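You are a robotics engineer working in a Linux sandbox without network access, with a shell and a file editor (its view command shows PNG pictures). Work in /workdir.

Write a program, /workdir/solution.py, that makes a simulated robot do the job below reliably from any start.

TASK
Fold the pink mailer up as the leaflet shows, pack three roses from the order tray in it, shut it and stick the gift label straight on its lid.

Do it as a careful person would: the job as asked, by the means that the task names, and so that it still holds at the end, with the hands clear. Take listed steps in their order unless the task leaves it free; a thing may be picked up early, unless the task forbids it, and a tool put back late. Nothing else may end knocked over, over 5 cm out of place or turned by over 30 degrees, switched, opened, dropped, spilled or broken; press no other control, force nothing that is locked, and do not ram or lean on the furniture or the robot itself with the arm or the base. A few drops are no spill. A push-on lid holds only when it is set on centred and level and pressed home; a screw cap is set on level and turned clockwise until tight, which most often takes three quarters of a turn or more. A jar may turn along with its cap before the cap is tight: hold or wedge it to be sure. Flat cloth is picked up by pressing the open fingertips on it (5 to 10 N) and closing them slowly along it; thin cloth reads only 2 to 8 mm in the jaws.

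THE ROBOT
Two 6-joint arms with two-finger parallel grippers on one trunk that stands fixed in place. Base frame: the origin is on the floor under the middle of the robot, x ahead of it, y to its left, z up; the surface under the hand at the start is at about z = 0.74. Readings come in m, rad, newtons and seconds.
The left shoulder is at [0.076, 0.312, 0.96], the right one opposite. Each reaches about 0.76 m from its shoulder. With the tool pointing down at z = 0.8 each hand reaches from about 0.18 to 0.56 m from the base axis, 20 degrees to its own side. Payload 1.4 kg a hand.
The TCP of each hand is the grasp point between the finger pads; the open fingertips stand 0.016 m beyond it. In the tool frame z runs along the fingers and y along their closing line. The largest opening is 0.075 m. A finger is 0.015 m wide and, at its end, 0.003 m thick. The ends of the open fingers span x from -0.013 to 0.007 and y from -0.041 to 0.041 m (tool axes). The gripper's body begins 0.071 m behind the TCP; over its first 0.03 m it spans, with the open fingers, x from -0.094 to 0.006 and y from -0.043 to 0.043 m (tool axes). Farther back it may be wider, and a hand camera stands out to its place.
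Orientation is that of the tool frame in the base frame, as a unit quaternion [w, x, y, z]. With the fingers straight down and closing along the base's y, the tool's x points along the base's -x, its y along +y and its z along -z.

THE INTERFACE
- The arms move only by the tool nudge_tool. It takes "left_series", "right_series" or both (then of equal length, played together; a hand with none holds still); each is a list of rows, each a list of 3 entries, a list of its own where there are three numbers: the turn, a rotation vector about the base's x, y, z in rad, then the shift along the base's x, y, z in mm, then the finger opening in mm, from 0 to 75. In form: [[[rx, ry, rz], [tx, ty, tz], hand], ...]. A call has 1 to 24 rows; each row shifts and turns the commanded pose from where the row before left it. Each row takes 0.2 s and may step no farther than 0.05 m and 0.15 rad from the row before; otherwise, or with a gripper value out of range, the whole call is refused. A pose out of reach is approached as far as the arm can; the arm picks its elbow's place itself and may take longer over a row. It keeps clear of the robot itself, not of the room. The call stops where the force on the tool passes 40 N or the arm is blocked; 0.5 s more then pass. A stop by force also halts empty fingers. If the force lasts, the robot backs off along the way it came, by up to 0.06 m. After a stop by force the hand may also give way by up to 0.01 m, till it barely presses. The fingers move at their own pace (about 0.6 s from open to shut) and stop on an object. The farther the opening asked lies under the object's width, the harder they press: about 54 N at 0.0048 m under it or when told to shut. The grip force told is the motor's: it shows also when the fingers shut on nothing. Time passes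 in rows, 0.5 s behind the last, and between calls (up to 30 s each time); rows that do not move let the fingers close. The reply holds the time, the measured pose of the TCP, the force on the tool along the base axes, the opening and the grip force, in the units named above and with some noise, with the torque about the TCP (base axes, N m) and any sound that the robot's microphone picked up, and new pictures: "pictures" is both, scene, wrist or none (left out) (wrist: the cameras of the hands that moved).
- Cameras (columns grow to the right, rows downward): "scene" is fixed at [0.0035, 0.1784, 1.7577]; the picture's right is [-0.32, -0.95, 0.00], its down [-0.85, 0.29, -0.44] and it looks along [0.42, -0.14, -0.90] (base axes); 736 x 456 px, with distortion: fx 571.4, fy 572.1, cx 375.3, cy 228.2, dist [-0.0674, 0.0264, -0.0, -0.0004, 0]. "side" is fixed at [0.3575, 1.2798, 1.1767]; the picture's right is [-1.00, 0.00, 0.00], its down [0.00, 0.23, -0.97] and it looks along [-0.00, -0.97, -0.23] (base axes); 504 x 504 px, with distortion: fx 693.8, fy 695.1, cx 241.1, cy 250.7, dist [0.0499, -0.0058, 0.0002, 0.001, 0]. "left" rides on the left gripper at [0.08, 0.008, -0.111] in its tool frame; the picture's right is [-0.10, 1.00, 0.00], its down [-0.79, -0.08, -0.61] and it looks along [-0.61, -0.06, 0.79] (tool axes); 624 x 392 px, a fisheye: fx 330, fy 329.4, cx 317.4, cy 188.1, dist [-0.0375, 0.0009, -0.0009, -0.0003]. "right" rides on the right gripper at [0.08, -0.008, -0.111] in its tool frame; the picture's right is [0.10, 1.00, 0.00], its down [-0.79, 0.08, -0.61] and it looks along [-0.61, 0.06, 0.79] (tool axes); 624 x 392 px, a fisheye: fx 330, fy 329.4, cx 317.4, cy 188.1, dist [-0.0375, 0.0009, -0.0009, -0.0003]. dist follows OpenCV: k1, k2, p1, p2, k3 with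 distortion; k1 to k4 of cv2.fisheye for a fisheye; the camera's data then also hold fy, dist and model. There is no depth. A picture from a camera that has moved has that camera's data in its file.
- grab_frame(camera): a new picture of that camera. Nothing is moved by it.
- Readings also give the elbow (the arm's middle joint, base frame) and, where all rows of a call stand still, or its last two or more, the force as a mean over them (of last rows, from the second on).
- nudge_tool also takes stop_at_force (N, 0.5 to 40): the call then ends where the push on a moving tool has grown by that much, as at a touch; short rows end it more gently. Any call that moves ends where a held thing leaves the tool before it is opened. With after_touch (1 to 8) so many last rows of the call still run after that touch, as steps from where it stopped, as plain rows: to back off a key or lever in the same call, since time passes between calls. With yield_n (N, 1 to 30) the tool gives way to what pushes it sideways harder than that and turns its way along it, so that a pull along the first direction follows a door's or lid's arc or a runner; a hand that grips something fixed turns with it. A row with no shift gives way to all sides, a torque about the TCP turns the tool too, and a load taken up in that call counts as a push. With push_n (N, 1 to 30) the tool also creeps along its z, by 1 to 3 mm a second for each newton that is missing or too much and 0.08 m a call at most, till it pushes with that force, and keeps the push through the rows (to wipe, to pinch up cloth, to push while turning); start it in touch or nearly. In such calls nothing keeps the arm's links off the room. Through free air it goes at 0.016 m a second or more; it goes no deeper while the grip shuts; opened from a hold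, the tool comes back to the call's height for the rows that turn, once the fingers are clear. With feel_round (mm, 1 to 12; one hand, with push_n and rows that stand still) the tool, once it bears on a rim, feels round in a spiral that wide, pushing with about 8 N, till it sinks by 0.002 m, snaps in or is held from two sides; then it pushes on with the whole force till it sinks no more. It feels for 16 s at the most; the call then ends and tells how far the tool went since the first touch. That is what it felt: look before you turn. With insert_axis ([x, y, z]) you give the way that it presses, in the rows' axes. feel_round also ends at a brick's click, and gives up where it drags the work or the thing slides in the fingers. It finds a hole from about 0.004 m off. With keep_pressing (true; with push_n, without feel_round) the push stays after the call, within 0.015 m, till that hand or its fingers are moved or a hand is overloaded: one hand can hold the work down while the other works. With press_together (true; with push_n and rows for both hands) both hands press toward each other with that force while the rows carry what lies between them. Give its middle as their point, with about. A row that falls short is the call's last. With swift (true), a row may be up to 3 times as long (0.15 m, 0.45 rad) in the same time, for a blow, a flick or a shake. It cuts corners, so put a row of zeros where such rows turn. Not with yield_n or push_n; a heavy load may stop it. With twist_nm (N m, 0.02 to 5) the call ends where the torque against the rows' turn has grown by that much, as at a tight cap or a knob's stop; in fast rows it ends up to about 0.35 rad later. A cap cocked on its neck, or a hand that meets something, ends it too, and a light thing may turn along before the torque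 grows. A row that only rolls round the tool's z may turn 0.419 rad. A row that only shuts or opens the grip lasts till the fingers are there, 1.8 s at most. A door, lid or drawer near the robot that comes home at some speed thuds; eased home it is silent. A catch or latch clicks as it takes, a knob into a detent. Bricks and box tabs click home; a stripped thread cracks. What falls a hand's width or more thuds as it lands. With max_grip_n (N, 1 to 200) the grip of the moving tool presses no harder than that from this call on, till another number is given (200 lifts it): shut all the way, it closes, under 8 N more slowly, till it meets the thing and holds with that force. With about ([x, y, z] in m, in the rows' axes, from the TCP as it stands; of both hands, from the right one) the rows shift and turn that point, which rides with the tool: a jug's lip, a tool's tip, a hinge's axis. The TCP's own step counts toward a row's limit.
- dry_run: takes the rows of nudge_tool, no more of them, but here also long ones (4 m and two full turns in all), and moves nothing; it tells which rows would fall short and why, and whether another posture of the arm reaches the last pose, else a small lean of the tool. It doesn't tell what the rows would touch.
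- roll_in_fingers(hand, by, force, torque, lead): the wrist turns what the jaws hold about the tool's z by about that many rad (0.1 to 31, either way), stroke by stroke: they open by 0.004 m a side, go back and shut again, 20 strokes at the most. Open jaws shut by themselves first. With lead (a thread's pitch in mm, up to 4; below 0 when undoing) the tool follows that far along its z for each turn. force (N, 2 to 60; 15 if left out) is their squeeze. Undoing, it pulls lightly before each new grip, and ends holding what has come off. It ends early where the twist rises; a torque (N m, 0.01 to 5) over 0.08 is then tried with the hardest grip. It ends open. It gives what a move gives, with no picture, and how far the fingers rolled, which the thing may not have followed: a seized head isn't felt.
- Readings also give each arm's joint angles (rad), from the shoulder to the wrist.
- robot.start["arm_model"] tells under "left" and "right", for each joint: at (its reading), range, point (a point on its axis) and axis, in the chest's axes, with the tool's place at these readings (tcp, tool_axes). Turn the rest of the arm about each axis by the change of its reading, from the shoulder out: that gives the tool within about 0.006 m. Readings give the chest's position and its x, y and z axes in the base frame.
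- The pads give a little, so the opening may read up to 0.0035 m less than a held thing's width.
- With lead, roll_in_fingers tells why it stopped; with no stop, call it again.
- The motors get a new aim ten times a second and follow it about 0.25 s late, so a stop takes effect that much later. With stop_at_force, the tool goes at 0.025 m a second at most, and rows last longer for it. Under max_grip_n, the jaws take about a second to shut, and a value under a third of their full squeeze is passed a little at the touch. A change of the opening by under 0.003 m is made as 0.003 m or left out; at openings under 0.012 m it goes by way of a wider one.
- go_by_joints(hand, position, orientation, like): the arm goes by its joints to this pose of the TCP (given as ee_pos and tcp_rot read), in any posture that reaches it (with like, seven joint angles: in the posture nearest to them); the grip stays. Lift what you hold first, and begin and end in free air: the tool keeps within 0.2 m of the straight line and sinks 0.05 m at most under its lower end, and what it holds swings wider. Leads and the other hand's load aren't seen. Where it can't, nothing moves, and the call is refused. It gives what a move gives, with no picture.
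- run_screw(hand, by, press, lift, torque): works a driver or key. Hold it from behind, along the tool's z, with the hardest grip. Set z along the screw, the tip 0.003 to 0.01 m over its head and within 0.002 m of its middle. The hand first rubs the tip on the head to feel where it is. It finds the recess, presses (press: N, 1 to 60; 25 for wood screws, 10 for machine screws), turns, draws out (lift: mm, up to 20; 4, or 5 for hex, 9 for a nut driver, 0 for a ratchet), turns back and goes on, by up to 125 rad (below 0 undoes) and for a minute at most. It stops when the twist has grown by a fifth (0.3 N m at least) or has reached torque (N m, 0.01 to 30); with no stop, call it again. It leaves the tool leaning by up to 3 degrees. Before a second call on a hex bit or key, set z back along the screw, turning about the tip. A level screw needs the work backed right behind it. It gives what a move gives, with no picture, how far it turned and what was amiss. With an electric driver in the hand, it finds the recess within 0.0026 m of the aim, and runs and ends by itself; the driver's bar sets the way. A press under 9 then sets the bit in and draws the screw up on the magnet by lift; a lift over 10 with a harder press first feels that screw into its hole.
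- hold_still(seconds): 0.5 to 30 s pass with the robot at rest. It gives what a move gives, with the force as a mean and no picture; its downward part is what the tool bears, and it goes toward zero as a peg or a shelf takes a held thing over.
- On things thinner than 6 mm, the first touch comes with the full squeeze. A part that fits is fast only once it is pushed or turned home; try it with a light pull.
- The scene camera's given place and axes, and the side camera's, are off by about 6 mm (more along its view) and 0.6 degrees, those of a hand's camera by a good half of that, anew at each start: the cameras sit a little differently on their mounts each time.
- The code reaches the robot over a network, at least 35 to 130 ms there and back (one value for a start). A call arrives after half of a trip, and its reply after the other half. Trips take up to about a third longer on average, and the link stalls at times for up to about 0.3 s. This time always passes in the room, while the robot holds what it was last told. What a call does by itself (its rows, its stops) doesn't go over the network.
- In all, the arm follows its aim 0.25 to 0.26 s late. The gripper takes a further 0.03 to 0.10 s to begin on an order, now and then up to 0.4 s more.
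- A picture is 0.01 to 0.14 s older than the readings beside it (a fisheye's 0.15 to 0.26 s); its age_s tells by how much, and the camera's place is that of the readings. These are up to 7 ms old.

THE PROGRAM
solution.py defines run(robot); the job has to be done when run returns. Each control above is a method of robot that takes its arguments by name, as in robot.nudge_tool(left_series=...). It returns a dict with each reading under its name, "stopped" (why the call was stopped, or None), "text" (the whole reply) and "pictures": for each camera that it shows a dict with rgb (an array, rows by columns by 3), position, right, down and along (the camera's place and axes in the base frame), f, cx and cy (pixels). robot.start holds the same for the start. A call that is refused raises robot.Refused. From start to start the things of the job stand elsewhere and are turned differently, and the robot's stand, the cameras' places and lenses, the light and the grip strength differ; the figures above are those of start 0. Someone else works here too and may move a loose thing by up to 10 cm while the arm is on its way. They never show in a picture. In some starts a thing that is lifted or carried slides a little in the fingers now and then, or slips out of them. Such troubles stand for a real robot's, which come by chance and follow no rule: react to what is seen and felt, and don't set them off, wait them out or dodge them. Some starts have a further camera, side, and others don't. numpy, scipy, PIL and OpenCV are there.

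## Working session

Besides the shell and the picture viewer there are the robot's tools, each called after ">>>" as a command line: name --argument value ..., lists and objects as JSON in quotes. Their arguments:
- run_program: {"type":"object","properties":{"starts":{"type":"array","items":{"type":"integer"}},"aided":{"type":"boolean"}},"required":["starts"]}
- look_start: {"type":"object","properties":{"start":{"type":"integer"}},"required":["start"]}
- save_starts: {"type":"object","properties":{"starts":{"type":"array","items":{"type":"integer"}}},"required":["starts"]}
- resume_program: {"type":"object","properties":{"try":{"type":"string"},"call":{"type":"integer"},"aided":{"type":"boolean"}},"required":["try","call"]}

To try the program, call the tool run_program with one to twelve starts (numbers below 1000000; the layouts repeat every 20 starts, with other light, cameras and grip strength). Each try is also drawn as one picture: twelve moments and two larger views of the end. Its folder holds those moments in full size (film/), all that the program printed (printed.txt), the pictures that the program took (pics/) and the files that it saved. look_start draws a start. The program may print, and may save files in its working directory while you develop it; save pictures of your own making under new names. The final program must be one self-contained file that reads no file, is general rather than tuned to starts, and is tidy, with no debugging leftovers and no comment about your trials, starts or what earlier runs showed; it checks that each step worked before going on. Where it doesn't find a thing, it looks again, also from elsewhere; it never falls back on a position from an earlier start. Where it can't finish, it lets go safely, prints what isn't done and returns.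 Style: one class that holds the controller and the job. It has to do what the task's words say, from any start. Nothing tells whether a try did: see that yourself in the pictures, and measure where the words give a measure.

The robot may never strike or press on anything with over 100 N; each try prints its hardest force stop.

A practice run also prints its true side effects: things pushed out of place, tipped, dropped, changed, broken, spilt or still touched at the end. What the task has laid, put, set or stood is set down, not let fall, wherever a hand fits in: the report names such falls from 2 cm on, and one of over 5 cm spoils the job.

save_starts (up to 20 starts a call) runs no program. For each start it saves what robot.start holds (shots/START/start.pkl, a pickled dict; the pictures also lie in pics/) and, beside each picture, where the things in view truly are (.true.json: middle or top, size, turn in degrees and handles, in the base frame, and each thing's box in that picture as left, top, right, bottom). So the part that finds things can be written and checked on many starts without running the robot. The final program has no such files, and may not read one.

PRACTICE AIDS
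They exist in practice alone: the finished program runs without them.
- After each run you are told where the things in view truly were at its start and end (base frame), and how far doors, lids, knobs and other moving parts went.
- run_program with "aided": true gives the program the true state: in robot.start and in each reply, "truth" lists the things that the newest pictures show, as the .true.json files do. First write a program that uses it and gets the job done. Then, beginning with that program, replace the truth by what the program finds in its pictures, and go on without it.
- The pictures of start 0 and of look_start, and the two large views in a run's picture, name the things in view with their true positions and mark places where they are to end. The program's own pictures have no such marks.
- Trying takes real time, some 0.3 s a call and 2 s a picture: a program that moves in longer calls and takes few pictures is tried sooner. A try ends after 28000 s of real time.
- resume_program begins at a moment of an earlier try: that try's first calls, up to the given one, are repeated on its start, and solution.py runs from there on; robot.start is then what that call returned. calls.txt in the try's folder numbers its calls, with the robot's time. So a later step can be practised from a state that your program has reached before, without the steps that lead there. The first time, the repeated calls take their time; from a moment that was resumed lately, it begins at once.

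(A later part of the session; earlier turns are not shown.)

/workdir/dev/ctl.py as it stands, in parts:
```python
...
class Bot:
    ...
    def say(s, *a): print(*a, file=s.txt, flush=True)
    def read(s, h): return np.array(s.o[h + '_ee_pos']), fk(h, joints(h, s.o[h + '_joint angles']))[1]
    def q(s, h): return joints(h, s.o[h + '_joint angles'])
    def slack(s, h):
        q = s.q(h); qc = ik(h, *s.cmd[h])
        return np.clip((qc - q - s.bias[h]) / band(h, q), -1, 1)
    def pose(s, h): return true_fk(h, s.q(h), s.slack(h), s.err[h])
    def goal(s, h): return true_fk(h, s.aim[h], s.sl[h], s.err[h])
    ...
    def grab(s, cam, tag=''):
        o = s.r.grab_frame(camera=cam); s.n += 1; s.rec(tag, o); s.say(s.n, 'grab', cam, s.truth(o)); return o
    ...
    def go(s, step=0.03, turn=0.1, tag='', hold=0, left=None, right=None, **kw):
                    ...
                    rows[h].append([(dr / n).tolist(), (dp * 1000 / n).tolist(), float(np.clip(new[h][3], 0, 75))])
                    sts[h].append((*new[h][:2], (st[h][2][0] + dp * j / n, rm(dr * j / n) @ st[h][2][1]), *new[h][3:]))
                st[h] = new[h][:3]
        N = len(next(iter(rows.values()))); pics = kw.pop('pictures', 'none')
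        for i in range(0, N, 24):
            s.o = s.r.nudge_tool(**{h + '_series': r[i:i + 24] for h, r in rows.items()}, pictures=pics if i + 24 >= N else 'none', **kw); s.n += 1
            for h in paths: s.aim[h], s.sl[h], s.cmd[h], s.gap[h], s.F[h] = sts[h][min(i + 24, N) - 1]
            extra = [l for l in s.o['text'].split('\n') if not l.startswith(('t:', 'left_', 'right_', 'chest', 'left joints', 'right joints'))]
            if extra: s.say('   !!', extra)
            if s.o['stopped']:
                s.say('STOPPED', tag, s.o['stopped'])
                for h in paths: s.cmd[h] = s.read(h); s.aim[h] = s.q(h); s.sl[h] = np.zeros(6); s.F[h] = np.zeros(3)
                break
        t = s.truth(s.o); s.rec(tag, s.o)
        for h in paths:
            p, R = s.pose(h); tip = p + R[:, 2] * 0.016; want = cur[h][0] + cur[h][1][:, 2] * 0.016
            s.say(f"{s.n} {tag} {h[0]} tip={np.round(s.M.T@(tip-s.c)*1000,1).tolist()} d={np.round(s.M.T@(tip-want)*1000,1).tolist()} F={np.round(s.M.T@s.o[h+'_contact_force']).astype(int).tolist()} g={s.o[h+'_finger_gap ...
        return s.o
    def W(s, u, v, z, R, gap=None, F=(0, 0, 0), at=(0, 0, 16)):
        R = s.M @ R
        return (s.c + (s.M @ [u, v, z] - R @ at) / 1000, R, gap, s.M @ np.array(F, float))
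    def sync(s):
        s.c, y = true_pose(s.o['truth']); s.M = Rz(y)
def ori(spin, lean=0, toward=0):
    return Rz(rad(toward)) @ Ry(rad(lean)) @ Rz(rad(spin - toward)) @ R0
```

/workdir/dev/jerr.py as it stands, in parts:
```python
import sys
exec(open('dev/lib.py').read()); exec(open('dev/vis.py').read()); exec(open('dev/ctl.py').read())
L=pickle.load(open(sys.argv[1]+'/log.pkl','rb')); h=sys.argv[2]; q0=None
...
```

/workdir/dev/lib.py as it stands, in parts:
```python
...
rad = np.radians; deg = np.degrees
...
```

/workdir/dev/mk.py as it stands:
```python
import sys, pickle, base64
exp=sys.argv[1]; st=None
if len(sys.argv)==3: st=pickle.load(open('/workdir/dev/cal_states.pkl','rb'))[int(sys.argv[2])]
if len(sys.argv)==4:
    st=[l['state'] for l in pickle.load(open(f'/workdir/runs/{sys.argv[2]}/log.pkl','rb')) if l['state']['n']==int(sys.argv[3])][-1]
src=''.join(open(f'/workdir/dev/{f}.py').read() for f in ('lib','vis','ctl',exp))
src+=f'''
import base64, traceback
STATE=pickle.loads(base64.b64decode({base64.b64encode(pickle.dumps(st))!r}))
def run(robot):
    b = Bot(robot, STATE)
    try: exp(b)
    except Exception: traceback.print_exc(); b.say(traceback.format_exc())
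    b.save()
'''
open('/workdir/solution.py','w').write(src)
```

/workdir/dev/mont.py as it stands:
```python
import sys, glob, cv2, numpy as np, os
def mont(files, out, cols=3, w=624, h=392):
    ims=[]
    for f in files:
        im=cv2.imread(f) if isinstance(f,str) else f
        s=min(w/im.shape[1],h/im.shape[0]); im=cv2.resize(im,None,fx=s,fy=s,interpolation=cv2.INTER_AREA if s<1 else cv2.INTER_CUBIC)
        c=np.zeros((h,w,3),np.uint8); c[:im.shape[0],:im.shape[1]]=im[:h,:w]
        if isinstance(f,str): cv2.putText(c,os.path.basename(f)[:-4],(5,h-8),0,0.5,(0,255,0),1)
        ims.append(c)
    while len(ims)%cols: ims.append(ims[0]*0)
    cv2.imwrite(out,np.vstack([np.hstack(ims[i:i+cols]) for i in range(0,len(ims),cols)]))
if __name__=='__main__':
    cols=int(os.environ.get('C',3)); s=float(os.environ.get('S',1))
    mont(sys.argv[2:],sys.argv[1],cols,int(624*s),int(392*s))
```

```bash
cd /workdir && python3 - <<'E'
s=open('dev/ctl.py').read()
s=s.replace("""            if extra: s.say('   !!', extra)
""","""            if extra: s.say('   !!', extra)
            if 'out of reach' in s.o['text']: raise RuntimeError('short')
""")
s=s.replace("""if abs(t['now']) > 0.5: out += f"{k}={t['now']:.0f} \"""","""if abs(t['now']) > 0.15: out += f"{k}={t['now']:.1f} \"""")
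open('dev/ctl.py','w').write(s)
E
cat > dev/e4.py <<'E'
def exp(b):
    b.sync(); W = b.W
    RH = ori(30, 20, -50)
    b.go(right=[W(0, -20, 100, RH, 0), W(0, -20, 15, RH)], left=W(0, 220, 100, ori(0, 12, 90), 40), tag='ap', hold=2, pictures='wrist')
    b.go(right=[W(0, -20, 3, RH), W(0, -20, 3, RH, F=(0, 0, -18))], step=0.005, tag='press')
    for lean, f, step in ((10, 4, 0), (10, 8, 0), (10, 8, 0.006), (25, 8, 0.006), (4, 8, 0.006)):
        RL = ori(0, lean, 90); G = 40 if lean > 5 else 75
        at = (0, G / 2, 16); b.say('--- lean', lean, 'f', f)
        b.go(left=W(0, 218, 15, RL, G, at=at), tag='ap')
        b.go(left=[W(0, 218, 0, RL, at=at, F=(0, 0, -3)), W(0, 207, 0, RL, at=at, F=(0, -1, -3))], step=0.003, tag='touch')
        b.go(left=[W(0, 207, 0, RL, F=(0, -x, -3), at=at) for x in np.linspace(1, f, 8)], right=[W(0, -20, 3, RH, F=(0, x, -18)) for x in np.linspace(0, f, 8)], step=0.003, tag='push', pictures='wrist' if step == 0 else 'none')
        b.go(left=[W(0, 207, 0, RL, F=(0, -f, 0), at=at)], step=0.003, tag='unload')
        arc = lambda a: W(0, 88 + 119 * np.cos(rad(a)), 119 * np.sin(rad(a)), RL, F=(0, -f * np.cos(rad(a)), -f * np.sin(rad(a))), at=at)
        if step == 0:
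            for a in (1, 2, 3, 4, 6, 9): b.go(left=arc(a), step=0.003, tag='arc%d' % a)
        else: b.go(left=arc(9), step=step, tag='arc')
        if b.ang['low'] + b.ang['liw'] > 6: break
        b.go(left=W(0, 212, 25, RL, G, at=at), right=W(0, -20, 3, RH, F=(0, 0, -18)), tag='back')
    else: return
    for a in (15, 20, 30, 40):
        b.go(left=arc(a), step=0.003, tag='arc%d' % a)
    b.grab('left')
    b.go(left=W(0, 230, 50, RL, at=at), step=0.01, tag='off')
    b.grab('left')
E
python3 dev/mk.py e4 5
```

```text
(no output)
```

>>> run_program --starts '[5]' --aided true

```text
start 5: the program ran to its end; ended at 29 s after 19 calls; force stops 0; side effects: gift mailer is still touched; picture: runs/010_start5/film.png
truly, at the start (base frame, m): pink mailer middle [0.375, -0.074, 0.741], turned -93.0 degrees; rose middle [0.431, 0.299, 0.769], turned -173.0 degrees; pink mailer inside top [0.379, -0.075, 0.743], turned -93.0 degrees; rose middle [0.396, 0.232, 0.769], turned 117.0 degrees; rose middle [0.507, 0.288, 0.769], turned -103.0 degrees; gift label middle [0.42, -0.405, 0.815], turned -66.0 degrees; pink mailer front wall middle [0.293, -0.07, 0.741], turned to -0.0 degrees (shut 90.0, open 0.0); pink mailer right front ear middle [0.288, -0.178, 0.741], turned to -0.0 degrees (shut 90.0, open 0.0); pink mailer right outer wall middle [0.369, -0.191, 0.741], turned to 0.0 degrees (shut 90.0, open 0.0); pink mailer right wall top middle [0.367, -0.223, 0.741], turned to -0.0 degrees (shut 90.0, open 0.0); pink mailer right inner wall middle [0.365, -0.254, 0.741], turned to -0.0 degrees (shut 90.0, open 0.0); pink mailer back wall middle [0.458, -0.079, 0.741], turned to -0.0 degrees (shut 90.0, open 0.0); pink mailer right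 back ear middle [0.45, -0.187, 0.741], turned to 0.0 degrees (shut 90.0, open 0.0); pink mailer left front ear middle [0.3, 0.038, 0.741], turned to -0.0 degrees (shut 90.0, open 0.0); pink mailer left outer wall middle [0.381, 0.043, 0.741], turned to 0.0 degrees (shut 90.0, open 0.0); pink mailer left wall top middle [0.383, 0.074, 0.741], turned to -0.0 degrees (shut 90.0, open 0.0)
truly, at the end (base frame, m): pink mailer middle [0.375, -0.074, 0.741], turned -93.0 degrees; rose middle [0.431, 0.299, 0.769], turned -173.0 degrees; pink mailer inside top [0.379, -0.074, 0.743], turned -93.0 degrees; rose middle [0.396, 0.232, 0.769], turned 117.0 degrees; rose middle [0.507, 0.288, 0.769], turned -103.0 degrees; gift label middle [0.42, -0.405, 0.815], turned -66.0 degrees; pink mailer left inner wall middle [0.385, 0.106, 0.742], turned to 0.4 degrees (shut 90.0, open 0.0); pink mailer back wall middle [0.458, -0.079, 0.741], turned to 0.0 degrees (shut 90.0, open 0.0); pink mailer front wall middle [0.293, -0.07, 0.742], turned to 0.0 degrees (shut 90.0, open 0.0); pink mailer left wall top middle [0.383, 0.074, 0.742], turned to 0.1 degrees (shut 90.0, open 0.0); pink mailer right outer wall middle [0.369, -0.191, 0.742], turned to 0.0 degrees (shut 90.0, open 0.0); pink mailer left outer wall middle [0.381, 0.043, 0.742], turned to 0.0 degrees (shut 90.0, open 0.0); pink mailer right back ear middle [0.45, -0.187, 0.742], turned to 0.0 degrees (shut 90.0, open 0.0); pink mailer right front ear middle [0.288, -0.178, 0.742], turned to 0.0 degrees (shut 90.0, open 0.0); pink mailer right wall top middle [0.367, -0.223, 0.742], turned to -0.0 degrees (shut 90.0, open 0.0); pink mailer left front ear middle [0.3, 0.039, 0.742], turned to 0.0 degrees (shut 90.0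, open 0.0)
truly, parts that move: pink mailer front wall turns from 90 (shut) to 0 (open) degrees: -0 at the start, -0 to -0 on the way, 0 at the end; pink mailer right front ear turns from 90 (shut) to 0 (open) degrees: -0 at the start, -0 to -0 on the way, 0 at the end; pink mailer right outer wall turns from 90 (shut) to 0 (open) degrees: 0 at the start, 0 to 0 on the way, 0 at the end; pink mailer right wall top turns from 90 (shut) to 0 (open) degrees: -0 at the start, -0 to -0 on the way, -0 at the end; pink mailer right inner wall turns from 90 (shut) to 0 (open) degrees: -0 at the start, -0 to -0 on the way, -0 at the end; pink mailer back wall turns from 90 (shut) to 0 (open) degrees: -0 at the start, -0 to -0 on the way, 0 at the end; pink mailer right back ear turns from 90 (shut) to 0 (open) degrees: 0 at the start, 0 to 0 on the way, 0 at the end; pink mailer left front ear turns from 90 (shut) to 0 (open) degrees: -0 at the start, -0 to -0 on the way, 0 at the end
```

```bash
cd /workdir && cat runs/$(ls runs | tail -1)/log.txt
```

```text
1 ap l tip=[-3.8, 215.8, 97.9] d=[-3.8, -4.2, -2.1] F=[-5, 2, 0] g=39.9 [0.375, -0.074, 0.741] y-3 t0 
1 ap r tip=[-0.8, -20.1, 13.1] d=[-0.8, -0.1, -1.9] F=[0, 1, 1] g=0.0 
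2 press r tip=[0.4, -21.3, 0.4] d=[0.4, -1.3, -2.6] F=[1, -1, 21] g=0.0 [0.375, -0.074, 0.741] y-3 t0 
--- lean 10 f 4
3 ap l tip=[-11.4, 201.0, 18.6] d=[-11.4, 2.7, 0.2] F=[0, -1, 1] g=39.9 [0.375, -0.074, 0.741] y-3 t0 
4 touch l tip=[-7.4, 200.9, 1.8] d=[-7.4, 13.6, -1.7] F=[-4, 5, 5] g=40.1 [0.375, -0.074, 0.741] y-3 t0 
5 push l tip=[-6.8, 189.6, 2.7] d=[-6.8, 2.3, -0.8] F=[-3, 4, 4] g=40.1 [0.375, -0.074, 0.741] y-3 t0 
5 push r tip=[-0.1, -20.0, 0.7] d=[-0.1, 0.0, -2.3] F=[2, -3, 21] g=0.0 
6 unload l tip=[-6.0, 186.5, 3.1] d=[-6.0, -0.8, -0.3] F=[-2, 3, 2] g=40.1 [0.375, -0.074, 0.741] y-3 t0 
7 arc1 l tip=[-6.4, 186.6, 3.7] d=[-6.4, -0.7, -1.8] F=[0, 3, -3] g=40.1 [0.375, -0.074, 0.741] y-3 t0 
8 arc2 l tip=[-5.8, 186.3, 5.5] d=[-5.8, -0.9, -2.1] F=[0, 3, -2] g=40.1 [0.375, -0.074, 0.741] y-3 t0 low=0.8 
9 arc3 l tip=[-6.1, 186.5, 8.0] d=[-6.1, -0.6, -1.7] F=[0, 2, -3] g=40.1 [0.375, -0.074, 0.741] y-3 t0 low=1.8 lwt=0.4 
10 arc4 l tip=[-6.2, 186.5, 10.9] d=[-6.2, -0.5, -0.9] F=[1, 2, -2] g=40.1 [0.375, -0.074, 0.741] y-3 t0 liw=0.8 low=2.5 lwt=1.1 
11 arc6 l tip=[-5.8, 186.3, 13.0] d=[-5.8, -0.4, -2.9] F=[0, 3, -2] g=40.1 [0.375, -0.074, 0.741] y-3 t0 liw=1.2 low=3.0 lwt=1.5 
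12 arc9 l tip=[-7.2, 185.7, 18.1] d=[-7.2, -0.2, -4.0] F=[-1, 4, -3] g=40.1 [0.375, -0.074, 0.741] y-3 t0 liw=2.3 low=4.5 lwt=2.7 
13 arc15 l tip=[-6.8, 183.2, 30.3] d=[-6.8, -0.0, -4.0] F=[-1, 4, -3] g=40.1 [0.375, -0.074, 0.741] y-3 t0 liw=5.1 low=7.5 lwt=5.7 
14 arc20 l tip=[1.8, 166.8, 43.5] d=[1.8, -13.3, -0.7] F=[1, 1, -1] g=39.9 [0.375, -0.074, 0.741] y-3 t0 liw=0.4 
15 arc30 l tip=[0.8, 158.6, 59.9] d=[0.8, -12.8, -3.1] F=[-1, 1, -2] g=39.9 [0.375, -0.074, 0.741] y-3 t0 liw=0.4 
16 arc40 l tip=[1.6, 147.4, 77.8] d=[1.6, -12.1, -2.2] F=[0, 1, -1] g=39.9 [0.375, -0.074, 0.741] y-3 t0 liw=0.4 
17 grab left [0.375, -0.074, 0.741] y-3 t0 liw=0.4 
18 off l tip=[-7.2, 207.6, 51.1] d=[-7.2, -2.7, -2.4] F=[3, -1, 0] g=39.9 [0.375, -0.074, 0.741] y-3 t0 liw=0.4 
19 grab left [0.375, -0.074, 0.741] y-3 t0 liw=0.4 
```

```bash
cd /workdir && cat > dev/e4.py <<'E'
def exp(b):
    b.sync(); W = b.W
    RH = ori(30, 20, -50)
    b.go(right=[W(30, -60, 100, RH, 0), W(30, -60, 15, RH)], left=W(0, 220, 100, ori(0, 12, 90), 40), tag='ap', hold=2, pictures='wrist')
    b.go(right=[W(30, -60, 3, RH), W(30, -60, 3, RH, F=(0, 0, -20))], step=0.005, tag='press')
    f = 8; RL = ori(0, 10, 90); G = 60; at = (0, G / 2, 16)
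    b.go(left=W(0, 218, 15, RL, G, at=at), tag='ap', hold=3)
    b.go(left=[W(0, 218, 0, RL, at=at, F=(0, 0, -3)), W(0, 207, 0, RL, at=at, F=(0, -1, -3))], step=0.003, tag='touch')
    b.go(left=[W(0, 207, 0, RL, F=(0, -x, -3), at=at) for x in np.linspace(1, f, 8)], right=[W(30, -60, 3, RH, F=(0, x / 2, -20)) for x in np.linspace(0, f, 8)], step=0.003, tag='push', pictures='wrist')
    b.go(left=[W(0, 207, 0, RL, F=(0, -f, 0), at=at)], step=0.003, tag='unload')
    arc = lambda a, f: W(0, 148 + 59 * np.cos(rad(a)), 59 * np.sin(rad(a)), RL, F=(0, -f * np.cos(rad(a)), -f * np.sin(rad(a))), at=at)
    for a in (5, 10, 20, 30, 40, 50, 60, 70): b.go(left=arc(a, f), step=0.004, tag='arc%d' % a)
    b.go(left=W(0, 230, 60, RL, at=at), right=W(30, -60, 3, RH, F=(0, 0, -20)), step=0.01, tag='off')
    b.grab('left')
    RL = ori(-90, 10, 180); at = (0, -G / 2, 16); f = 10
    b.go(left=[W(-40, 150, 120, RL, G), W(-122, 55, 60, RL, G, at=at), W(-122, 55, 15, RL, G, at=at)], tag='ap', hold=3, pictures='wrist')
    b.go(left=[W(-122, 55, 0, RL, at=at, F=(0, 0, -3)), W(-111, 55, 0, RL, at=at, F=(1, 0, -3))], step=0.003, tag='touch')
    b.go(left=[W(-111, 55, 0, RL, F=(x, 0, -3), at=at) for x in np.linspace(1, f, 8)], step=0.003, tag='push')
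    b.go(left=[W(-111, 55, 0, RL, F=(f, 0, 0), at=at)], step=0.003, tag='unload')
    for a in (5, 10, 20, 30, 40, 50):
        c, s = np.cos(rad(a)), np.sin(rad(a))
        b.go(left=W(-54 - 57 * c, 55, 57 * s, RL, F=(f * c, 0, -f * s), at=at), step=0.004, tag='arc%d' % a)
    b.go(left=W(-125, 55, 50, RL, at=at), step=0.01, tag='off')
    b.grab('left')
    b.go(left=W(-125, 55, 50, RL, at=at), hold=20, tag='wait')
E
python3 dev/mk.py e4 5
```

```text
(no output)
```

>>> run_program --starts '[5]' --aided true

```text
start 5: the program ran to its end; ended at 52 s after 30 calls; force stops 0; side effects: gift mailer is still touched; picture: runs/011_start5/film.png
truly, at the start (base frame, m): pink mailer middle [0.375, -0.074, 0.741], turned -93.0 degrees; rose middle [0.431, 0.299, 0.769], turned -173.0 degrees; pink mailer inside top [0.379, -0.075, 0.743], turned -93.0 degrees; rose middle [0.396, 0.232, 0.769], turned 117.0 degrees; rose middle [0.507, 0.288, 0.769], turned -103.0 degrees; gift label middle [0.42, -0.405, 0.815], turned -66.0 degrees; pink mailer front wall middle [0.293, -0.07, 0.741], turned to -0.0 degrees (shut 90.0, open 0.0); pink mailer right front ear middle [0.288, -0.178, 0.741], turned to -0.0 degrees (shut 90.0, open 0.0); pink mailer right outer wall middle [0.369, -0.191, 0.741], turned to 0.0 degrees (shut 90.0, open 0.0); pink mailer right wall top middle [0.367, -0.223, 0.741], turned to -0.0 degrees (shut 90.0, open 0.0); pink mailer right inner wall middle [0.365, -0.254, 0.741], turned to -0.0 degrees (shut 90.0, open 0.0); pink mailer back wall middle [0.458, -0.079, 0.741], turned to -0.0 degrees (shut 90.0, open 0.0); pink mailer right back ear middle [0.45, -0.187, 0.741], turned to 0.0 degrees (shut 90.0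, open 0.0); pink mailer left front ear middle [0.3, 0.038, 0.741], turned to -0.0 degrees (shut 90.0, open 0.0); pink mailer left outer wall middle [0.381, 0.043, 0.741], turned to 0.0 degrees (shut 90.0, open 0.0); pink mailer left wall top middle [0.383, 0.074, 0.741], turned to -0.0 degrees (shut 90.0, open 0.0)
truly, at the end (base frame, m): pink mailer middle [0.38, -0.072, 0.741], turned -96.0 degrees; rose middle [0.431, 0.299, 0.769], turned -173.0 degrees; pink mailer inside top [0.384, -0.073, 0.743], turned -96.0 degrees; rose middle [0.396, 0.232, 0.769], turned 117.0 degrees; rose middle [0.507, 0.288, 0.769], turned -103.0 degrees; gift label middle [0.42, -0.405, 0.815], turned -66.0 degrees; pink mailer right outer wall middle [0.367, -0.189, 0.741], turned to 0.0 degrees (shut 90.0, open 0.0); pink mailer right back ear middle [0.449, -0.189, 0.742], turned to 0.0 degrees (shut 90.0, open 0.0); pink mailer back wall middle [0.462, -0.081, 0.741], turned to 0.0 degrees (shut 90.0, open 0.0); pink mailer front wall middle [0.298, -0.064, 0.742], turned to 1.0 degrees (shut 90.0, open 0.0); pink mailer right wall top middle [0.364, -0.22, 0.742], turned to -0.0 degrees (shut 90.0, open 0.0); pink mailer left front ear middle [0.311, 0.044, 0.742], turned to 0.0 degrees (shut 90.0, open 0.0); pink mailer right inner wall middle [0.361, -0.252, 0.742], turned to -0.0 degrees (shut 90.0, open 0.0); pink mailer right front ear middle [0.288, -0.172, 0.742], turned to 0.0 degrees (shut 90.0, open 0.0); pink mailer right lid wing middle [0.533, -0.187, 0.742], turned to 0.0 degrees (shut 90.0, open 0.0); pink mailer left outer wall middle [0.393, 0.044, 0.742], turned to 0.4 degrees (shut 90.0, open 0.0)
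truly, parts that move: pink mailer front wall turns from 90 (shut) to 0 (open) degrees: -0 at the start, -0 to 2.3 on the way, 1 at the end; pink mailer right front ear turns from 90 (shut) to 0 (open) degrees: -0 at the start, -0 to -0 on the way, 0 at the end; pink mailer right outer wall turns from 90 (shut) to 0 (open) degrees: 0 at the start, 0 to 0 on the way, 0 at the end; pink mailer right wall top turns from 90 (shut) to 0 (open) degrees: -0 at the start, -0 to -0 on the way, -0 at the end; pink mailer right inner wall turns from 90 (shut) to 0 (open) degrees: -0 at the start, -0 to -0 on the way, -0 at the end; pink mailer back wall turns from 90 (shut) to 0 (open) degrees: -0 at the start, -0 to -0 on the way, 0 at the end; pink mailer right back ear turns from 90 (shut) to 0 (open) degrees: 0 at the start, 0 to 0 on the way, 0 at the end; pink mailer left front ear turns from 90 (shut) to 0 (open) degrees: -0 at the start, -0 to -0 on the way, 0 at the end
```

```bash
cd /workdir && cat runs/$(ls runs | tail -1)/log.txt
```

```text
1 ap l tip=[-3.8, 215.8, 97.9] d=[-3.8, -4.2, -2.1] F=[-4, 2, 0] g=39.9 [0.375, -0.074, 0.741] y-3 t0 
1 ap r tip=[28.5, -59.6, 13.1] d=[-1.5, 0.4, -1.9] F=[1, 1, 1] g=0.0 
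2 press r tip=[29.8, -60.7, -0.1] d=[-0.2, -0.7, -3.1] F=[2, 0, 24] g=0.0 [0.375, -0.074, 0.741] y-3 t0 
3 ap l tip=[-6.1, 189.2, 18.6] d=[-6.1, 0.7, -1.6] F=[0, 0, 2] g=60.0 [0.375, -0.074, 0.741] y-3 t0 
4 touch l tip=[-8.1, 191.3, 2.6] d=[-8.1, 13.8, -2.6] F=[-3, 4, 4] g=60.2 [0.375, -0.074, 0.741] y-3 t0 
5 push l tip=[-6.5, 175.2, 5.2] d=[-6.5, -2.3, -0.0] F=[-2, 7, 4] g=60.4 [0.375, -0.074, 0.741] y-3 t0 
5 push r tip=[30.3, -59.7, 0.5] d=[0.3, 0.3, -2.5] F=[2, -3, 23] g=0.0 
6 unload l tip=[-6.7, 175.2, 4.9] d=[-6.7, -2.2, -0.3] F=[-4, 7, 3] g=60.5 [0.375, -0.074, 0.741] y-3 t0 
7 arc5 l tip=[-6.8, 175.3, 6.0] d=[-6.8, -2.0, -4.4] F=[-2, 6, -3] g=60.5 [0.375, -0.074, 0.741] y-3 t0 low=0.2 
8 arc10 l tip=[-6.3, 175.0, 12.1] d=[-6.3, -1.6, -3.3] F=[1, 6, -2] g=60.5 [0.375, -0.074, 0.741] y-3 t0 liw=0.8 low=2.0 lwt=1.1 
9 arc20 l tip=[-6.6, 174.1, 19.3] d=[-6.6, 0.2, -6.1] F=[-2, 7, -3] g=60.5 [0.375, -0.074, 0.741] y-3 t0 liw=3.8 low=2.6 lwt=4.1 
10 arc30 l tip=[-7.4, 171.9, 26.4] d=[-7.4, 2.3, -8.3] F=[-1, 6, -2] g=60.5 [0.375, -0.074, 0.741] y-3 t0 liw=7.7 low=2.6 lwt=8.0 
11 arc40 l tip=[-7.3, 170.8, 31.5] d=[-7.3, 7.1, -11.7] F=[0, 7, -1] g=60.5 [0.375, -0.074, 0.741] y-3 t0 liw=10.2 low=3.1 lwt=10.6 
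12 arc50 l tip=[-7.2, 168.2, 36.2] d=[-7.2, 11.8, -14.2] F=[0, 6, -2] g=60.4 [0.375, -0.074, 0.741] y-3 t0 liw=11.6 low=4.2 lwt=12.0 
13 arc60 l tip=[-7.9, 164.1, 42.3] d=[-7.9, 16.2, -14.0] F=[-1, 3, -2] g=60.0 [0.375, -0.074, 0.741] y-3 t0 liw=5.3 low=2.6 lwt=5.6 
14 arc70 l tip=[-6.3, 136.9, 44.2] d=[-6.3, -1.7, -16.4] F=[-3, 3, 1] g=60.0 [0.375, -0.074, 0.741] y-3 t0 liw=-0.3 low=0.9 lwt=-0.5 
15 off l tip=[2.3, 197.5, 63.5] d=[2.3, -2.9, -1.7] F=[4, -1, -2] g=60.0 [0.375, -0.074, 0.741] y-3 t0 liw=-0.3 low=0.9 lwt=-0.5 
15 off r tip=[29.6, -60.3, -0.0] d=[-0.4, -0.3, -3.0] F=[0, -1, 23] g=0.0 
16 grab left [0.375, -0.074, 0.741] y-3 t0 liw=-0.3 low=0.9 lwt=-0.5 
18 ap l tip=[-97.6, 58.6, 18.3] d=[-5.1, 3.6, -1.9] F=[0, 0, 2] g=60.0 [0.375, -0.074, 0.741] y-3 t0 low=0.9 
19 touch l tip=[-96.1, 64.1, 2.7] d=[-14.7, 9.1, -2.5] F=[-4, 3, 4] g=60.2 [0.375, -0.074, 0.741] y-3 t0 low=0.9 lwt=-0.5 
20 push l tip=[-74.3, 66.2, 6.0] d=[7.2, 11.2, 0.8] F=[-9, 5, 3] g=60.5 [0.377, -0.073, 0.741] y-4 t0 low=0.4 lwt=-0.5 
21 unload l tip=[-71.5, 68.0, 6.9] d=[10.0, 13.0, 1.7] F=[-7, 3, 2] g=60.5 [0.379, -0.073, 0.741] y-6 t0 low=0.4 lwt=-0.4 
22 arc5 l tip=[-70.8, 67.5, 8.5] d=[10.5, 12.5, -1.7] F=[-6, 0, -2] g=60.5 [0.379, -0.073, 0.741] y-6 t0 fw=0.8 low=0.4 lwt=-0.4 
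23 arc10 l tip=[-70.4, 68.3, 9.7] d=[10.2, 13.3, -5.4] F=[-8, 1, -3] g=60.5 [0.38, -0.073, 0.741] y-6 t0 fw=2.3 low=0.4 lwt=-0.4 
24 arc20 l tip=[-30.9, 50.2, 37.1] d=[47.1, -4.8, 12.4] F=[0, 1, -2] g=60.0 [0.38, -0.072, 0.741] y-6 t0 fw=1.0 low=0.4 lwt=-0.4 
25 arc30 l tip=[-30.6, 48.6, 40.1] d=[43.2, -6.4, 6.4] F=[-1, 1, -1] g=60.0 [0.38, -0.072, 0.741] y-6 t0 fw=1.0 low=0.4 lwt=-0.4 
26 arc40 l tip=[-34.1, 51.3, 42.6] d=[34.0, -3.7, 0.7] F=[-1, 2, -1] g=60.0 [0.38, -0.072, 0.741] y-6 t0 fw=1.0 low=0.4 lwt=-0.4 
27 arc50 l tip=[-35.7, 54.6, 44.5] d=[25.4, -0.4, -4.3] F=[-2, 1, -2] g=60.0 [0.38, -0.072, 0.741] y-6 t0 fw=1.0 low=0.4 lwt=-0.4 
28 off l tip=[-90.4, 54.8, 53.1] d=[5.0, -0.2, -2.1] F=[3, -3, -2] g=60.0 [0.38, -0.072, 0.741] y-6 t0 fw=1.0 low=0.4 
29 grab left [0.38, -0.072, 0.741] y-6 t0 fw=1.0 low=0.4 
30 wait l tip=[-91.7, 54.5, 53.7] d=[3.8, -0.5, -1.5] F=[3, -3, -1] g=60.0 [0.38, -0.072, 0.741] y-6 t0 fw=1.0 low=0.4 
```

```bash
cd /workdir && python3 - <<'E'
s=open('dev/ctl.py').read()
s=s.replace("""    def W(s, u""","""    def fix(s, *hands, n=2, tol=1.0, tag='fix'):
        want = {h: (*s.goal(h), None) for h in hands}
        for i in range(n):
            tip = lambda P: P[0] + P[1][:, 2] * 0.016
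            bad = [h for h in hands if np.linalg.norm(tip(s.pose(h)) - tip(want[h])) > tol / 1000]
            if not bad: break
            for h in bad: s.sl[h] = s.slack(h); s.aim[h] = s.q(h)
            s.go(**{h: want[h] for h in bad}, hold=1, tag=tag)
    def W(s, u""")
open('dev/ctl.py','w').write(s)
E
cat > dev/e4.py <<'E'
def exp(b):
    b.sync(); W = b.W
    RH = ori(30, 20, -50); RL = ori(90)
    at = (5, 0, 16)
    b.go(right=[W(0, -20, 100, RH, 0), W(0, -20, 15, RH)], left=[W(28, 214, 100, RL, 36, at=at), W(28, 214, 15, RL, 36, at=at)], tag='ap', hold=2, pictures='wrist')
    b.fix('left', 'right')
    b.go(right=[W(0, -20, 3, RH), W(0, -20, 3, RH, F=(0, 0, -12))], left=[W(28, 214, 0, RL, at=at)], step=0.004, tag='press')
    b.go(left=[W(28, 207, 0, RL, at=at, F=(0, -1, -1))], step=0.002, tag='touch', pictures='wrist')
    b.go(left=[W(28, 207, 0, RL, 0, at=at, F=(0, -1, -1))], hold=6, tag='close', max_grip_n=25, pictures='wrist')
    arc = lambda a, g=None: W(28, 88 + 119 * np.cos(rad(a)), 119 * np.sin(rad(a)), ori(90, a * 0.3, 90), g, at=at)
    for a in (5, 10, 20, 30, 40, 50, 60): b.go(left=arc(a), step=0.008, tag='arc%d' % a)
    b.grab('left')
    b.go(left=arc(60, 40), hold=4, tag='open')
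    b.go(left=W(28, 230, 130, RL, at=at), step=0.02, tag='off')
    b.grab('left')
E
python3 dev/mk.py e4 5
```

```text
(no output)
```

>>> run_program --starts '[5]' --aided true

```text
start 5: the program ran to its end; ended at 24 s after 17 calls; force stops 0; side effects: gift mailer is still touched; picture: runs/012_start5/film.png
truly, at the start (base frame, m): pink mailer middle [0.375, -0.074, 0.741], turned -93.0 degrees; rose middle [0.431, 0.299, 0.769], turned -173.0 degrees; pink mailer inside top [0.379, -0.075, 0.743], turned -93.0 degrees; rose middle [0.396, 0.232, 0.769], turned 117.0 degrees; rose middle [0.507, 0.288, 0.769], turned -103.0 degrees; gift label middle [0.42, -0.405, 0.815], turned -66.0 degrees; pink mailer front wall middle [0.293, -0.07, 0.741], turned to -0.0 degrees (shut 90.0, open 0.0); pink mailer right front ear middle [0.288, -0.178, 0.741], turned to -0.0 degrees (shut 90.0, open 0.0); pink mailer right outer wall middle [0.369, -0.191, 0.741], turned to 0.0 degrees (shut 90.0, open 0.0); pink mailer right wall top middle [0.367, -0.223, 0.741], turned to -0.0 degrees (shut 90.0, open 0.0); pink mailer right inner wall middle [0.365, -0.254, 0.741], turned to -0.0 degrees (shut 90.0, open 0.0); pink mailer back wall middle [0.458, -0.079, 0.741], turned to -0.0 degrees (shut 90.0, open 0.0); pink mailer right back ear middle [0.45, -0.187, 0.741], turned to 0.0 degrees (shut 90.0, open 0.0); pink mailer left front ear middle [0.3, 0.038, 0.741], turned to -0.0 degrees (shut 90.0, open 0.0); pink mailer left outer wall middle [0.381, 0.043, 0.741], turned to 0.0 degrees (shut 90.0, open 0.0); pink mailer left wall top middle [0.383, 0.074, 0.741], turned to -0.0 degrees (shut 90.0, open 0.0)
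truly, at the end (base frame, m): pink mailer middle [0.375, -0.076, 0.741], turned -93.0 degrees; rose middle [0.431, 0.299, 0.769], turned -173.0 degrees; pink mailer inside top [0.379, -0.077, 0.743], turned -93.0 degrees; rose middle [0.396, 0.232, 0.769], turned 117.0 degrees; rose middle [0.507, 0.288, 0.769], turned -103.0 degrees; gift label middle [0.42, -0.405, 0.815], turned -66.0 degrees; pink mailer back wall middle [0.458, -0.081, 0.742], turned to 0.0 degrees (shut 90.0, open 0.0); pink mailer front wall middle [0.293, -0.072, 0.742], turned to 0.0 degrees (shut 90.0, open 0.0); pink mailer right outer wall middle [0.369, -0.193, 0.742], turned to 0.0 degrees (shut 90.0, open 0.0); pink mailer right back ear middle [0.45, -0.189, 0.742], turned to 0.0 degrees (shut 90.0, open 0.0); pink mailer right front ear middle [0.288, -0.18, 0.742], turned to 0.0 degrees (shut 90.0, open 0.0); pink mailer right wall top middle [0.367, -0.225, 0.742], turned to 0.0 degrees (shut 90.0, open 0.0); pink mailer left outer wall middle [0.381, 0.04, 0.742], turned to 0.1 degrees (shut 90.0, open 0.0); pink mailer left back ear middle [0.462, 0.028, 0.742], turned to 0.0 degrees (shut 90.0, open 0.0); pink mailer left inner wall middle [0.385, 0.103, 0.742], turned to -0.0 degrees (shut 90.0, open 0.0); pink mailer right inner wall middle [0.365, -0.256, 0.742], turned to -0.0 degrees (shut 90.0, open 0.0)
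truly, parts that move: pink mailer front wall turns from 90 (shut) to 0 (open) degrees: -0 at the start, -0 to -0 on the way, 0 at the end; pink mailer right front ear turns from 90 (shut) to 0 (open) degrees: -0 at the start, -0 to -0 on the way, 0 at the end; pink mailer right outer wall turns from 90 (shut) to 0 (open) degrees: 0 at the start, 0 to 0.1 on the way, 0 at the end; pink mailer right wall top turns from 90 (shut) to 0 (open) degrees: -0 at the start, -0 to -0 on the way, 0 at the end; pink mailer right inner wall turns from 90 (shut) to 0 (open) degrees: -0 at the start, -0 to -0 on the way, -0 at the end; pink mailer back wall turns from 90 (shut) to 0 (open) degrees: -0 at the start, -0 to -0 on the way, 0 at the end; pink mailer right back ear turns from 90 (shut) to 0 (open) degrees: 0 at the start, 0 to 0 on the way, 0 at the end; pink mailer left front ear turns from 90 (shut) to 0 (open) degrees: -0 at the start, -0 to -0 on the way, -0 at the end
```

```bash
cd /workdir && d=runs/$(ls runs | tail -1); cat $d/log.txt; C=2 S=1.2 python3 dev/mont.py tmp/a.png $(ls $d/pics/*left.png | tail -4)
```

```text
1 ap l tip=[22.8, 220.2, 10.5] d=[-5.2, 1.2, -4.5] F=[0, 1, 2] g=36.0 [0.375, -0.074, 0.741] y-3 t0 
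1 ap r tip=[-2.1, -21.9, 12.1] d=[-2.1, -1.9, -2.9] F=[0, 1, 1] g=0.0 
2 fix l tip=[27.0, 218.6, 17.4] d=[-1.0, -0.4, 2.4] F=[1, 0, -2] g=36.0 [0.375, -0.074, 0.741] y-3 t0 
2 fix r tip=[1.9, -18.7, 15.6] d=[1.9, 1.3, 0.6] F=[-4, -1, 0] g=0.0 
3 fix l tip=[28.2, 218.4, 16.3] d=[0.2, -0.6, 1.3] F=[-4, 0, 2] g=36.0 [0.375, -0.074, 0.741] y-3 t0 
3 fix r tip=[-1.8, -21.5, 14.5] d=[-1.8, -1.5, -0.5] F=[3, 2, 0] g=0.0 
4 press l tip=[22.5, 219.5, -0.1] d=[-5.5, 0.5, -0.1] F=[0, 0, 2] g=36.0 [0.375, -0.074, 0.741] y-3 t0 
4 press r tip=[0.7, -22.2, 1.7] d=[0.7, -2.2, -1.3] F=[0, 1, 14] g=0.0 
5 touch l tip=[25.4, 212.5, -0.2] d=[-2.6, 0.5, -0.2] F=[-3, 4, 3] g=36.0 [0.375, -0.074, 0.741] y-3 t0 
   !! ['stopped in row 1 (left hand): the held thing left the tool; the commanded pose is now the measured one']
STOPPED close stopped in row 1 (left hand): the held thing left the tool; the commanded pose is now the measured one
6 close l tip=[28.1, 213.4, -0.1] d=[0.1, 1.4, -0.1] F=[0, -1, 0] g=0.0 [0.375, -0.076, 0.741] y-3 t0 
7 arc5 l tip=[23.8, 212.4, 8.0] d=[-4.2, 0.9, -2.3] F=[3, -2, -1] g=0.0 [0.375, -0.076, 0.741] y-3 t0 
8 arc10 l tip=[25.7, 210.6, 18.4] d=[-2.3, 0.4, -2.0] F=[3, -2, -1] g=0.0 [0.375, -0.076, 0.741] y-3 t0 
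9 arc20 l tip=[28.6, 204.0, 37.9] d=[0.6, -0.8, -2.3] F=[-1, -1, -2] g=0.0 [0.375, -0.076, 0.741] y-3 t0 
10 arc30 l tip=[27.6, 196.2, 55.6] d=[-0.4, 0.2, -3.1] F=[0, 0, -2] g=0.0 [0.375, -0.076, 0.741] y-3 t0 
11 arc40 l tip=[29.1, 183.5, 72.4] d=[1.1, -0.6, -3.0] F=[1, 0, -2] g=0.0 [0.375, -0.076, 0.741] y-3 t0 
12 arc50 l tip=[27.0, 169.1, 87.6] d=[-1.0, -0.2, -2.2] F=[0, 0, -3] g=0.0 [0.375, -0.076, 0.741] y-3 t0 
13 arc60 l tip=[27.2, 152.7, 98.9] d=[-0.8, 0.4, -2.6] F=[0, 1, -2] g=0.0 [0.375, -0.076, 0.741] y-3 t0 
14 grab left [0.375, -0.076, 0.741] y-3 t0 
15 open l tip=[26.5, 151.4, 100.1] d=[-1.5, -0.8, -1.4] F=[0, 1, -2] g=39.9 [0.375, -0.076, 0.741] y-3 t0 
16 off l tip=[29.5, 231.3, 127.5] d=[1.5, -3.7, -2.5] F=[1, -1, -3] g=39.9 [0.375, -0.076, 0.741] y-3 t0 
17 grab left [0.375, -0.076, 0.741] y-3 t0 
```

View /workdir/tmp/a.png

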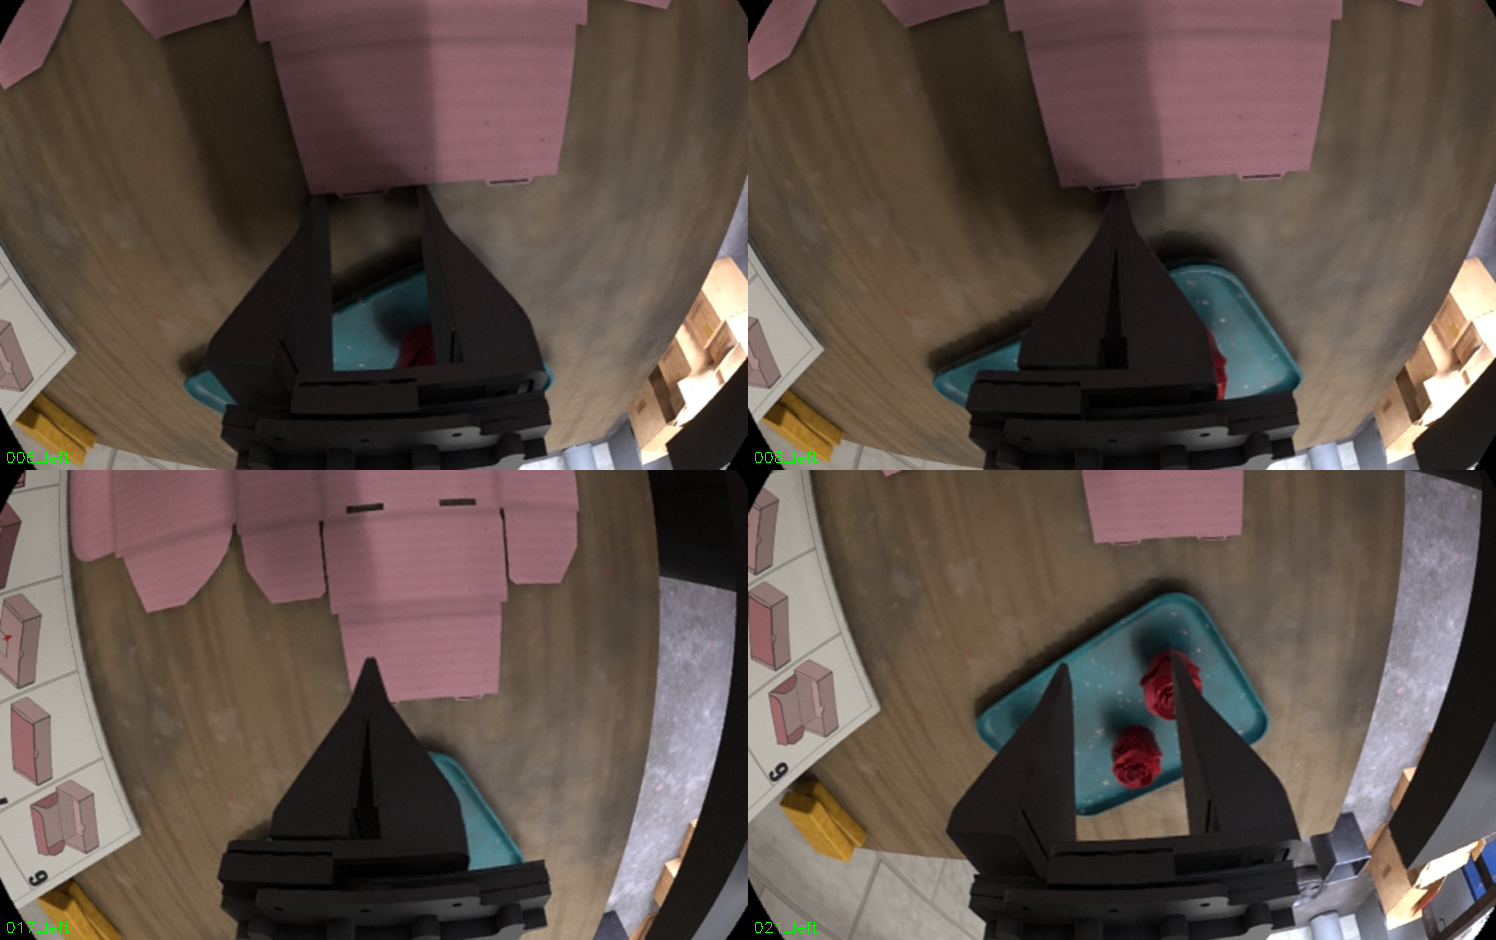

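```bash
cd /workdir && cat > dev/e4.py <<'E'
def exp(b):
    b.sync(); W = b.W
    RH = ori(30, 20, -50); RL = ori(0, 10, 90); G = 60; at = (0, G / 2, 16)
    b.go(right=[W(-50, -40, 100, RH, 0), W(-50, -40, 15, RH)], left=W(-76, 145, 100, RL, G, at=at), tag='ap', hold=2, pictures='wrist')
    b.go(right=[W(-50, -40, 3, RH), W(-50, -40, 3, RH, F=(0, 0, -18))], step=0.005, tag='press')
    def lift(u, v0, r, f, ang, top, fp):
        b.go(left=[W(u, v0 + r + 10, 60, RL, G, at=at), W(u, v0 + r + 8, 12, RL, G, at=at)], tag='ap', hold=2)
        b.go(left=[W(u, v0 + r + 8, 0, RL, at=at, F=(0, 0, -2)), W(u, v0 + r, 0, RL, at=at, F=(0, -1, -2))] + [W(u, v0 + r, 0, RL, F=(0, -x, -2), at=at) for x in np.linspace(1, f, 6)], step=0.003, tag='push', pictures='wrist')
        for i in range(14):
            a = ang() + 7; c, s = np.cos(rad(a)), np.sin(rad(a)); p = fp * min(1, a / 25)
            b.go(left=W(u, v0 + r * c, r * s, RL, F=(0, -f * c - p * s, -f * s + p * c), at=at), step=0.004, tag='arc%d' % a)
            if ang() > top or (i > 2 and ang() < a - 12): break
        a = ang(); c, s = np.cos(rad(a)), np.sin(rad(a))
        b.go(left=W(u, v0 + r + 15, r * s + 10, RL, at=at), step=0.01, tag='off')
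        b.go(left=W(u, v0 + r + 15, r * s + 10, RL, at=at), hold=15, tag='wait')
    lift(-76, 85, 49.5, 5, lambda: b.ang['lfe'], 55, 1)
    b.go(right=[W(-50, -40, 20, RH), W(0, -20, 20, RH), W(0, -20, 3, RH), W(0, -20, 3, RH, F=(0, 0, -18))], step=0.01, tag='press')
    lift(0, 148, 59, 6, lambda: b.ang['low'] * 2 + b.ang['lwt'] + b.ang['liw'], 75, 2)
    b.grab('left')
E
python3 dev/mk.py e4 5
```

```text
(no output)
```

>>> run_program --starts '[5]' --aided true

```text
start 5: the program ran to its end; ended at 54 s after 35 calls; force stops 0; side effects: gift mailer is still touched; picture: runs/013_start5/film.png
truly, at the start (base frame, m): pink mailer middle [0.375, -0.074, 0.741], turned -93.0 degrees; rose middle [0.431, 0.299, 0.769], turned -173.0 degrees; pink mailer inside top [0.379, -0.075, 0.743], turned -93.0 degrees; rose middle [0.396, 0.232, 0.769], turned 117.0 degrees; rose middle [0.507, 0.288, 0.769], turned -103.0 degrees; gift label middle [0.42, -0.405, 0.815], turned -66.0 degrees; pink mailer front wall middle [0.293, -0.07, 0.741], turned to -0.0 degrees (shut 90.0, open 0.0); pink mailer right front ear middle [0.288, -0.178, 0.741], turned to -0.0 degrees (shut 90.0, open 0.0); pink mailer right outer wall middle [0.369, -0.191, 0.741], turned to 0.0 degrees (shut 90.0, open 0.0); pink mailer right wall top middle [0.367, -0.223, 0.741], turned to -0.0 degrees (shut 90.0, open 0.0); pink mailer right inner wall middle [0.365, -0.254, 0.741], turned to -0.0 degrees (shut 90.0, open 0.0); pink mailer back wall middle [0.458, -0.079, 0.741], turned to -0.0 degrees (shut 90.0, open 0.0); pink mailer right back ear middle [0.45, -0.187, 0.741], turned to 0.0 degrees (shut 90.0, open 0.0); pink mailer left front ear middle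 [0.3, 0.038, 0.741], turned to -0.0 degrees (shut 90.0, open 0.0); pink mailer left outer wall middle [0.381, 0.043, 0.741], turned to 0.0 degrees (shut 90.0, open 0.0); pink mailer left wall top middle [0.383, 0.074, 0.741], turned to -0.0 degrees (shut 90.0, open 0.0)
truly, at the end (base frame, m): pink mailer middle [0.375, -0.075, 0.741], turned -93.0 degrees; rose middle [0.431, 0.299, 0.769], turned -173.0 degrees; pink mailer inside top [0.379, -0.075, 0.743], turned -93.0 degrees; rose middle [0.396, 0.232, 0.769], turned 117.0 degrees; rose middle [0.507, 0.288, 0.769], turned -103.0 degrees; gift label middle [0.42, -0.405, 0.815], turned -66.0 degrees; pink mailer left inner wall middle [0.385, 0.105, 0.743], turned to -0.4 degrees (shut 90.0, open 0.0); pink mailer left wall top middle [0.383, 0.074, 0.742], turned to -0.5 degrees (shut 90.0, open 0.0); pink mailer front wall middle [0.293, -0.07, 0.742], turned to 0.0 degrees (shut 90.0, open 0.0); pink mailer back wall middle [0.458, -0.079, 0.742], turned to 0.0 degrees (shut 90.0, open 0.0); pink mailer right outer wall middle [0.369, -0.191, 0.742], turned to 0.0 degrees (shut 90.0, open 0.0); pink mailer left outer wall middle [0.382, 0.042, 0.742], turned to 1.0 degrees (shut 90.0, open 0.0); pink mailer right front ear middle [0.288, -0.179, 0.742], turned to 0.0 degrees (shut 90.0, open 0.0); pink mailer right back ear middle [0.451, -0.187, 0.742], turned to 0.0 degrees (shut 90.0, open 0.0); pink mailer right wall top middle [0.367, -0.223, 0.742], turned to -0.0 degrees (shut 90.0, open 0.0); pink mailer left front ear middle [0.3, 0.038, 0.743], turned to 3.6 degrees (shut 90.0, open 0.0)
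truly, parts that move: pink mailer front wall turns from 90 (shut) to 0 (open) degrees: -0 at the start, -0 to -0 on the way, 0 at the end; pink mailer right front ear turns from 90 (shut) to 0 (open) degrees: -0 at the start, -0 to -0 on the way, 0 at the end; pink mailer right outer wall turns from 90 (shut) to 0 (open) degrees: 0 at the start, 0 to 0 on the way, 0 at the end; pink mailer right wall top turns from 90 (shut) to 0 (open) degrees: -0 at the start, -0 to -0 on the way, -0 at the end; pink mailer right inner wall turns from 90 (shut) to 0 (open) degrees: -0 at the start, -0 to -0 on the way, -0 at the end; pink mailer back wall turns from 90 (shut) to 0 (open) degrees: -0 at the start, -0 to -0 on the way, 0 at the end; pink mailer right back ear turns from 90 (shut) to 0 (open) degrees: 0 at the start, 0 to 0 on the way, 0 at the end; pink mailer left front ear turns from 90 (shut) to 0 (open) degrees: -0 at the start, -0 to 20.5 on the way, 3.6 at the end
```

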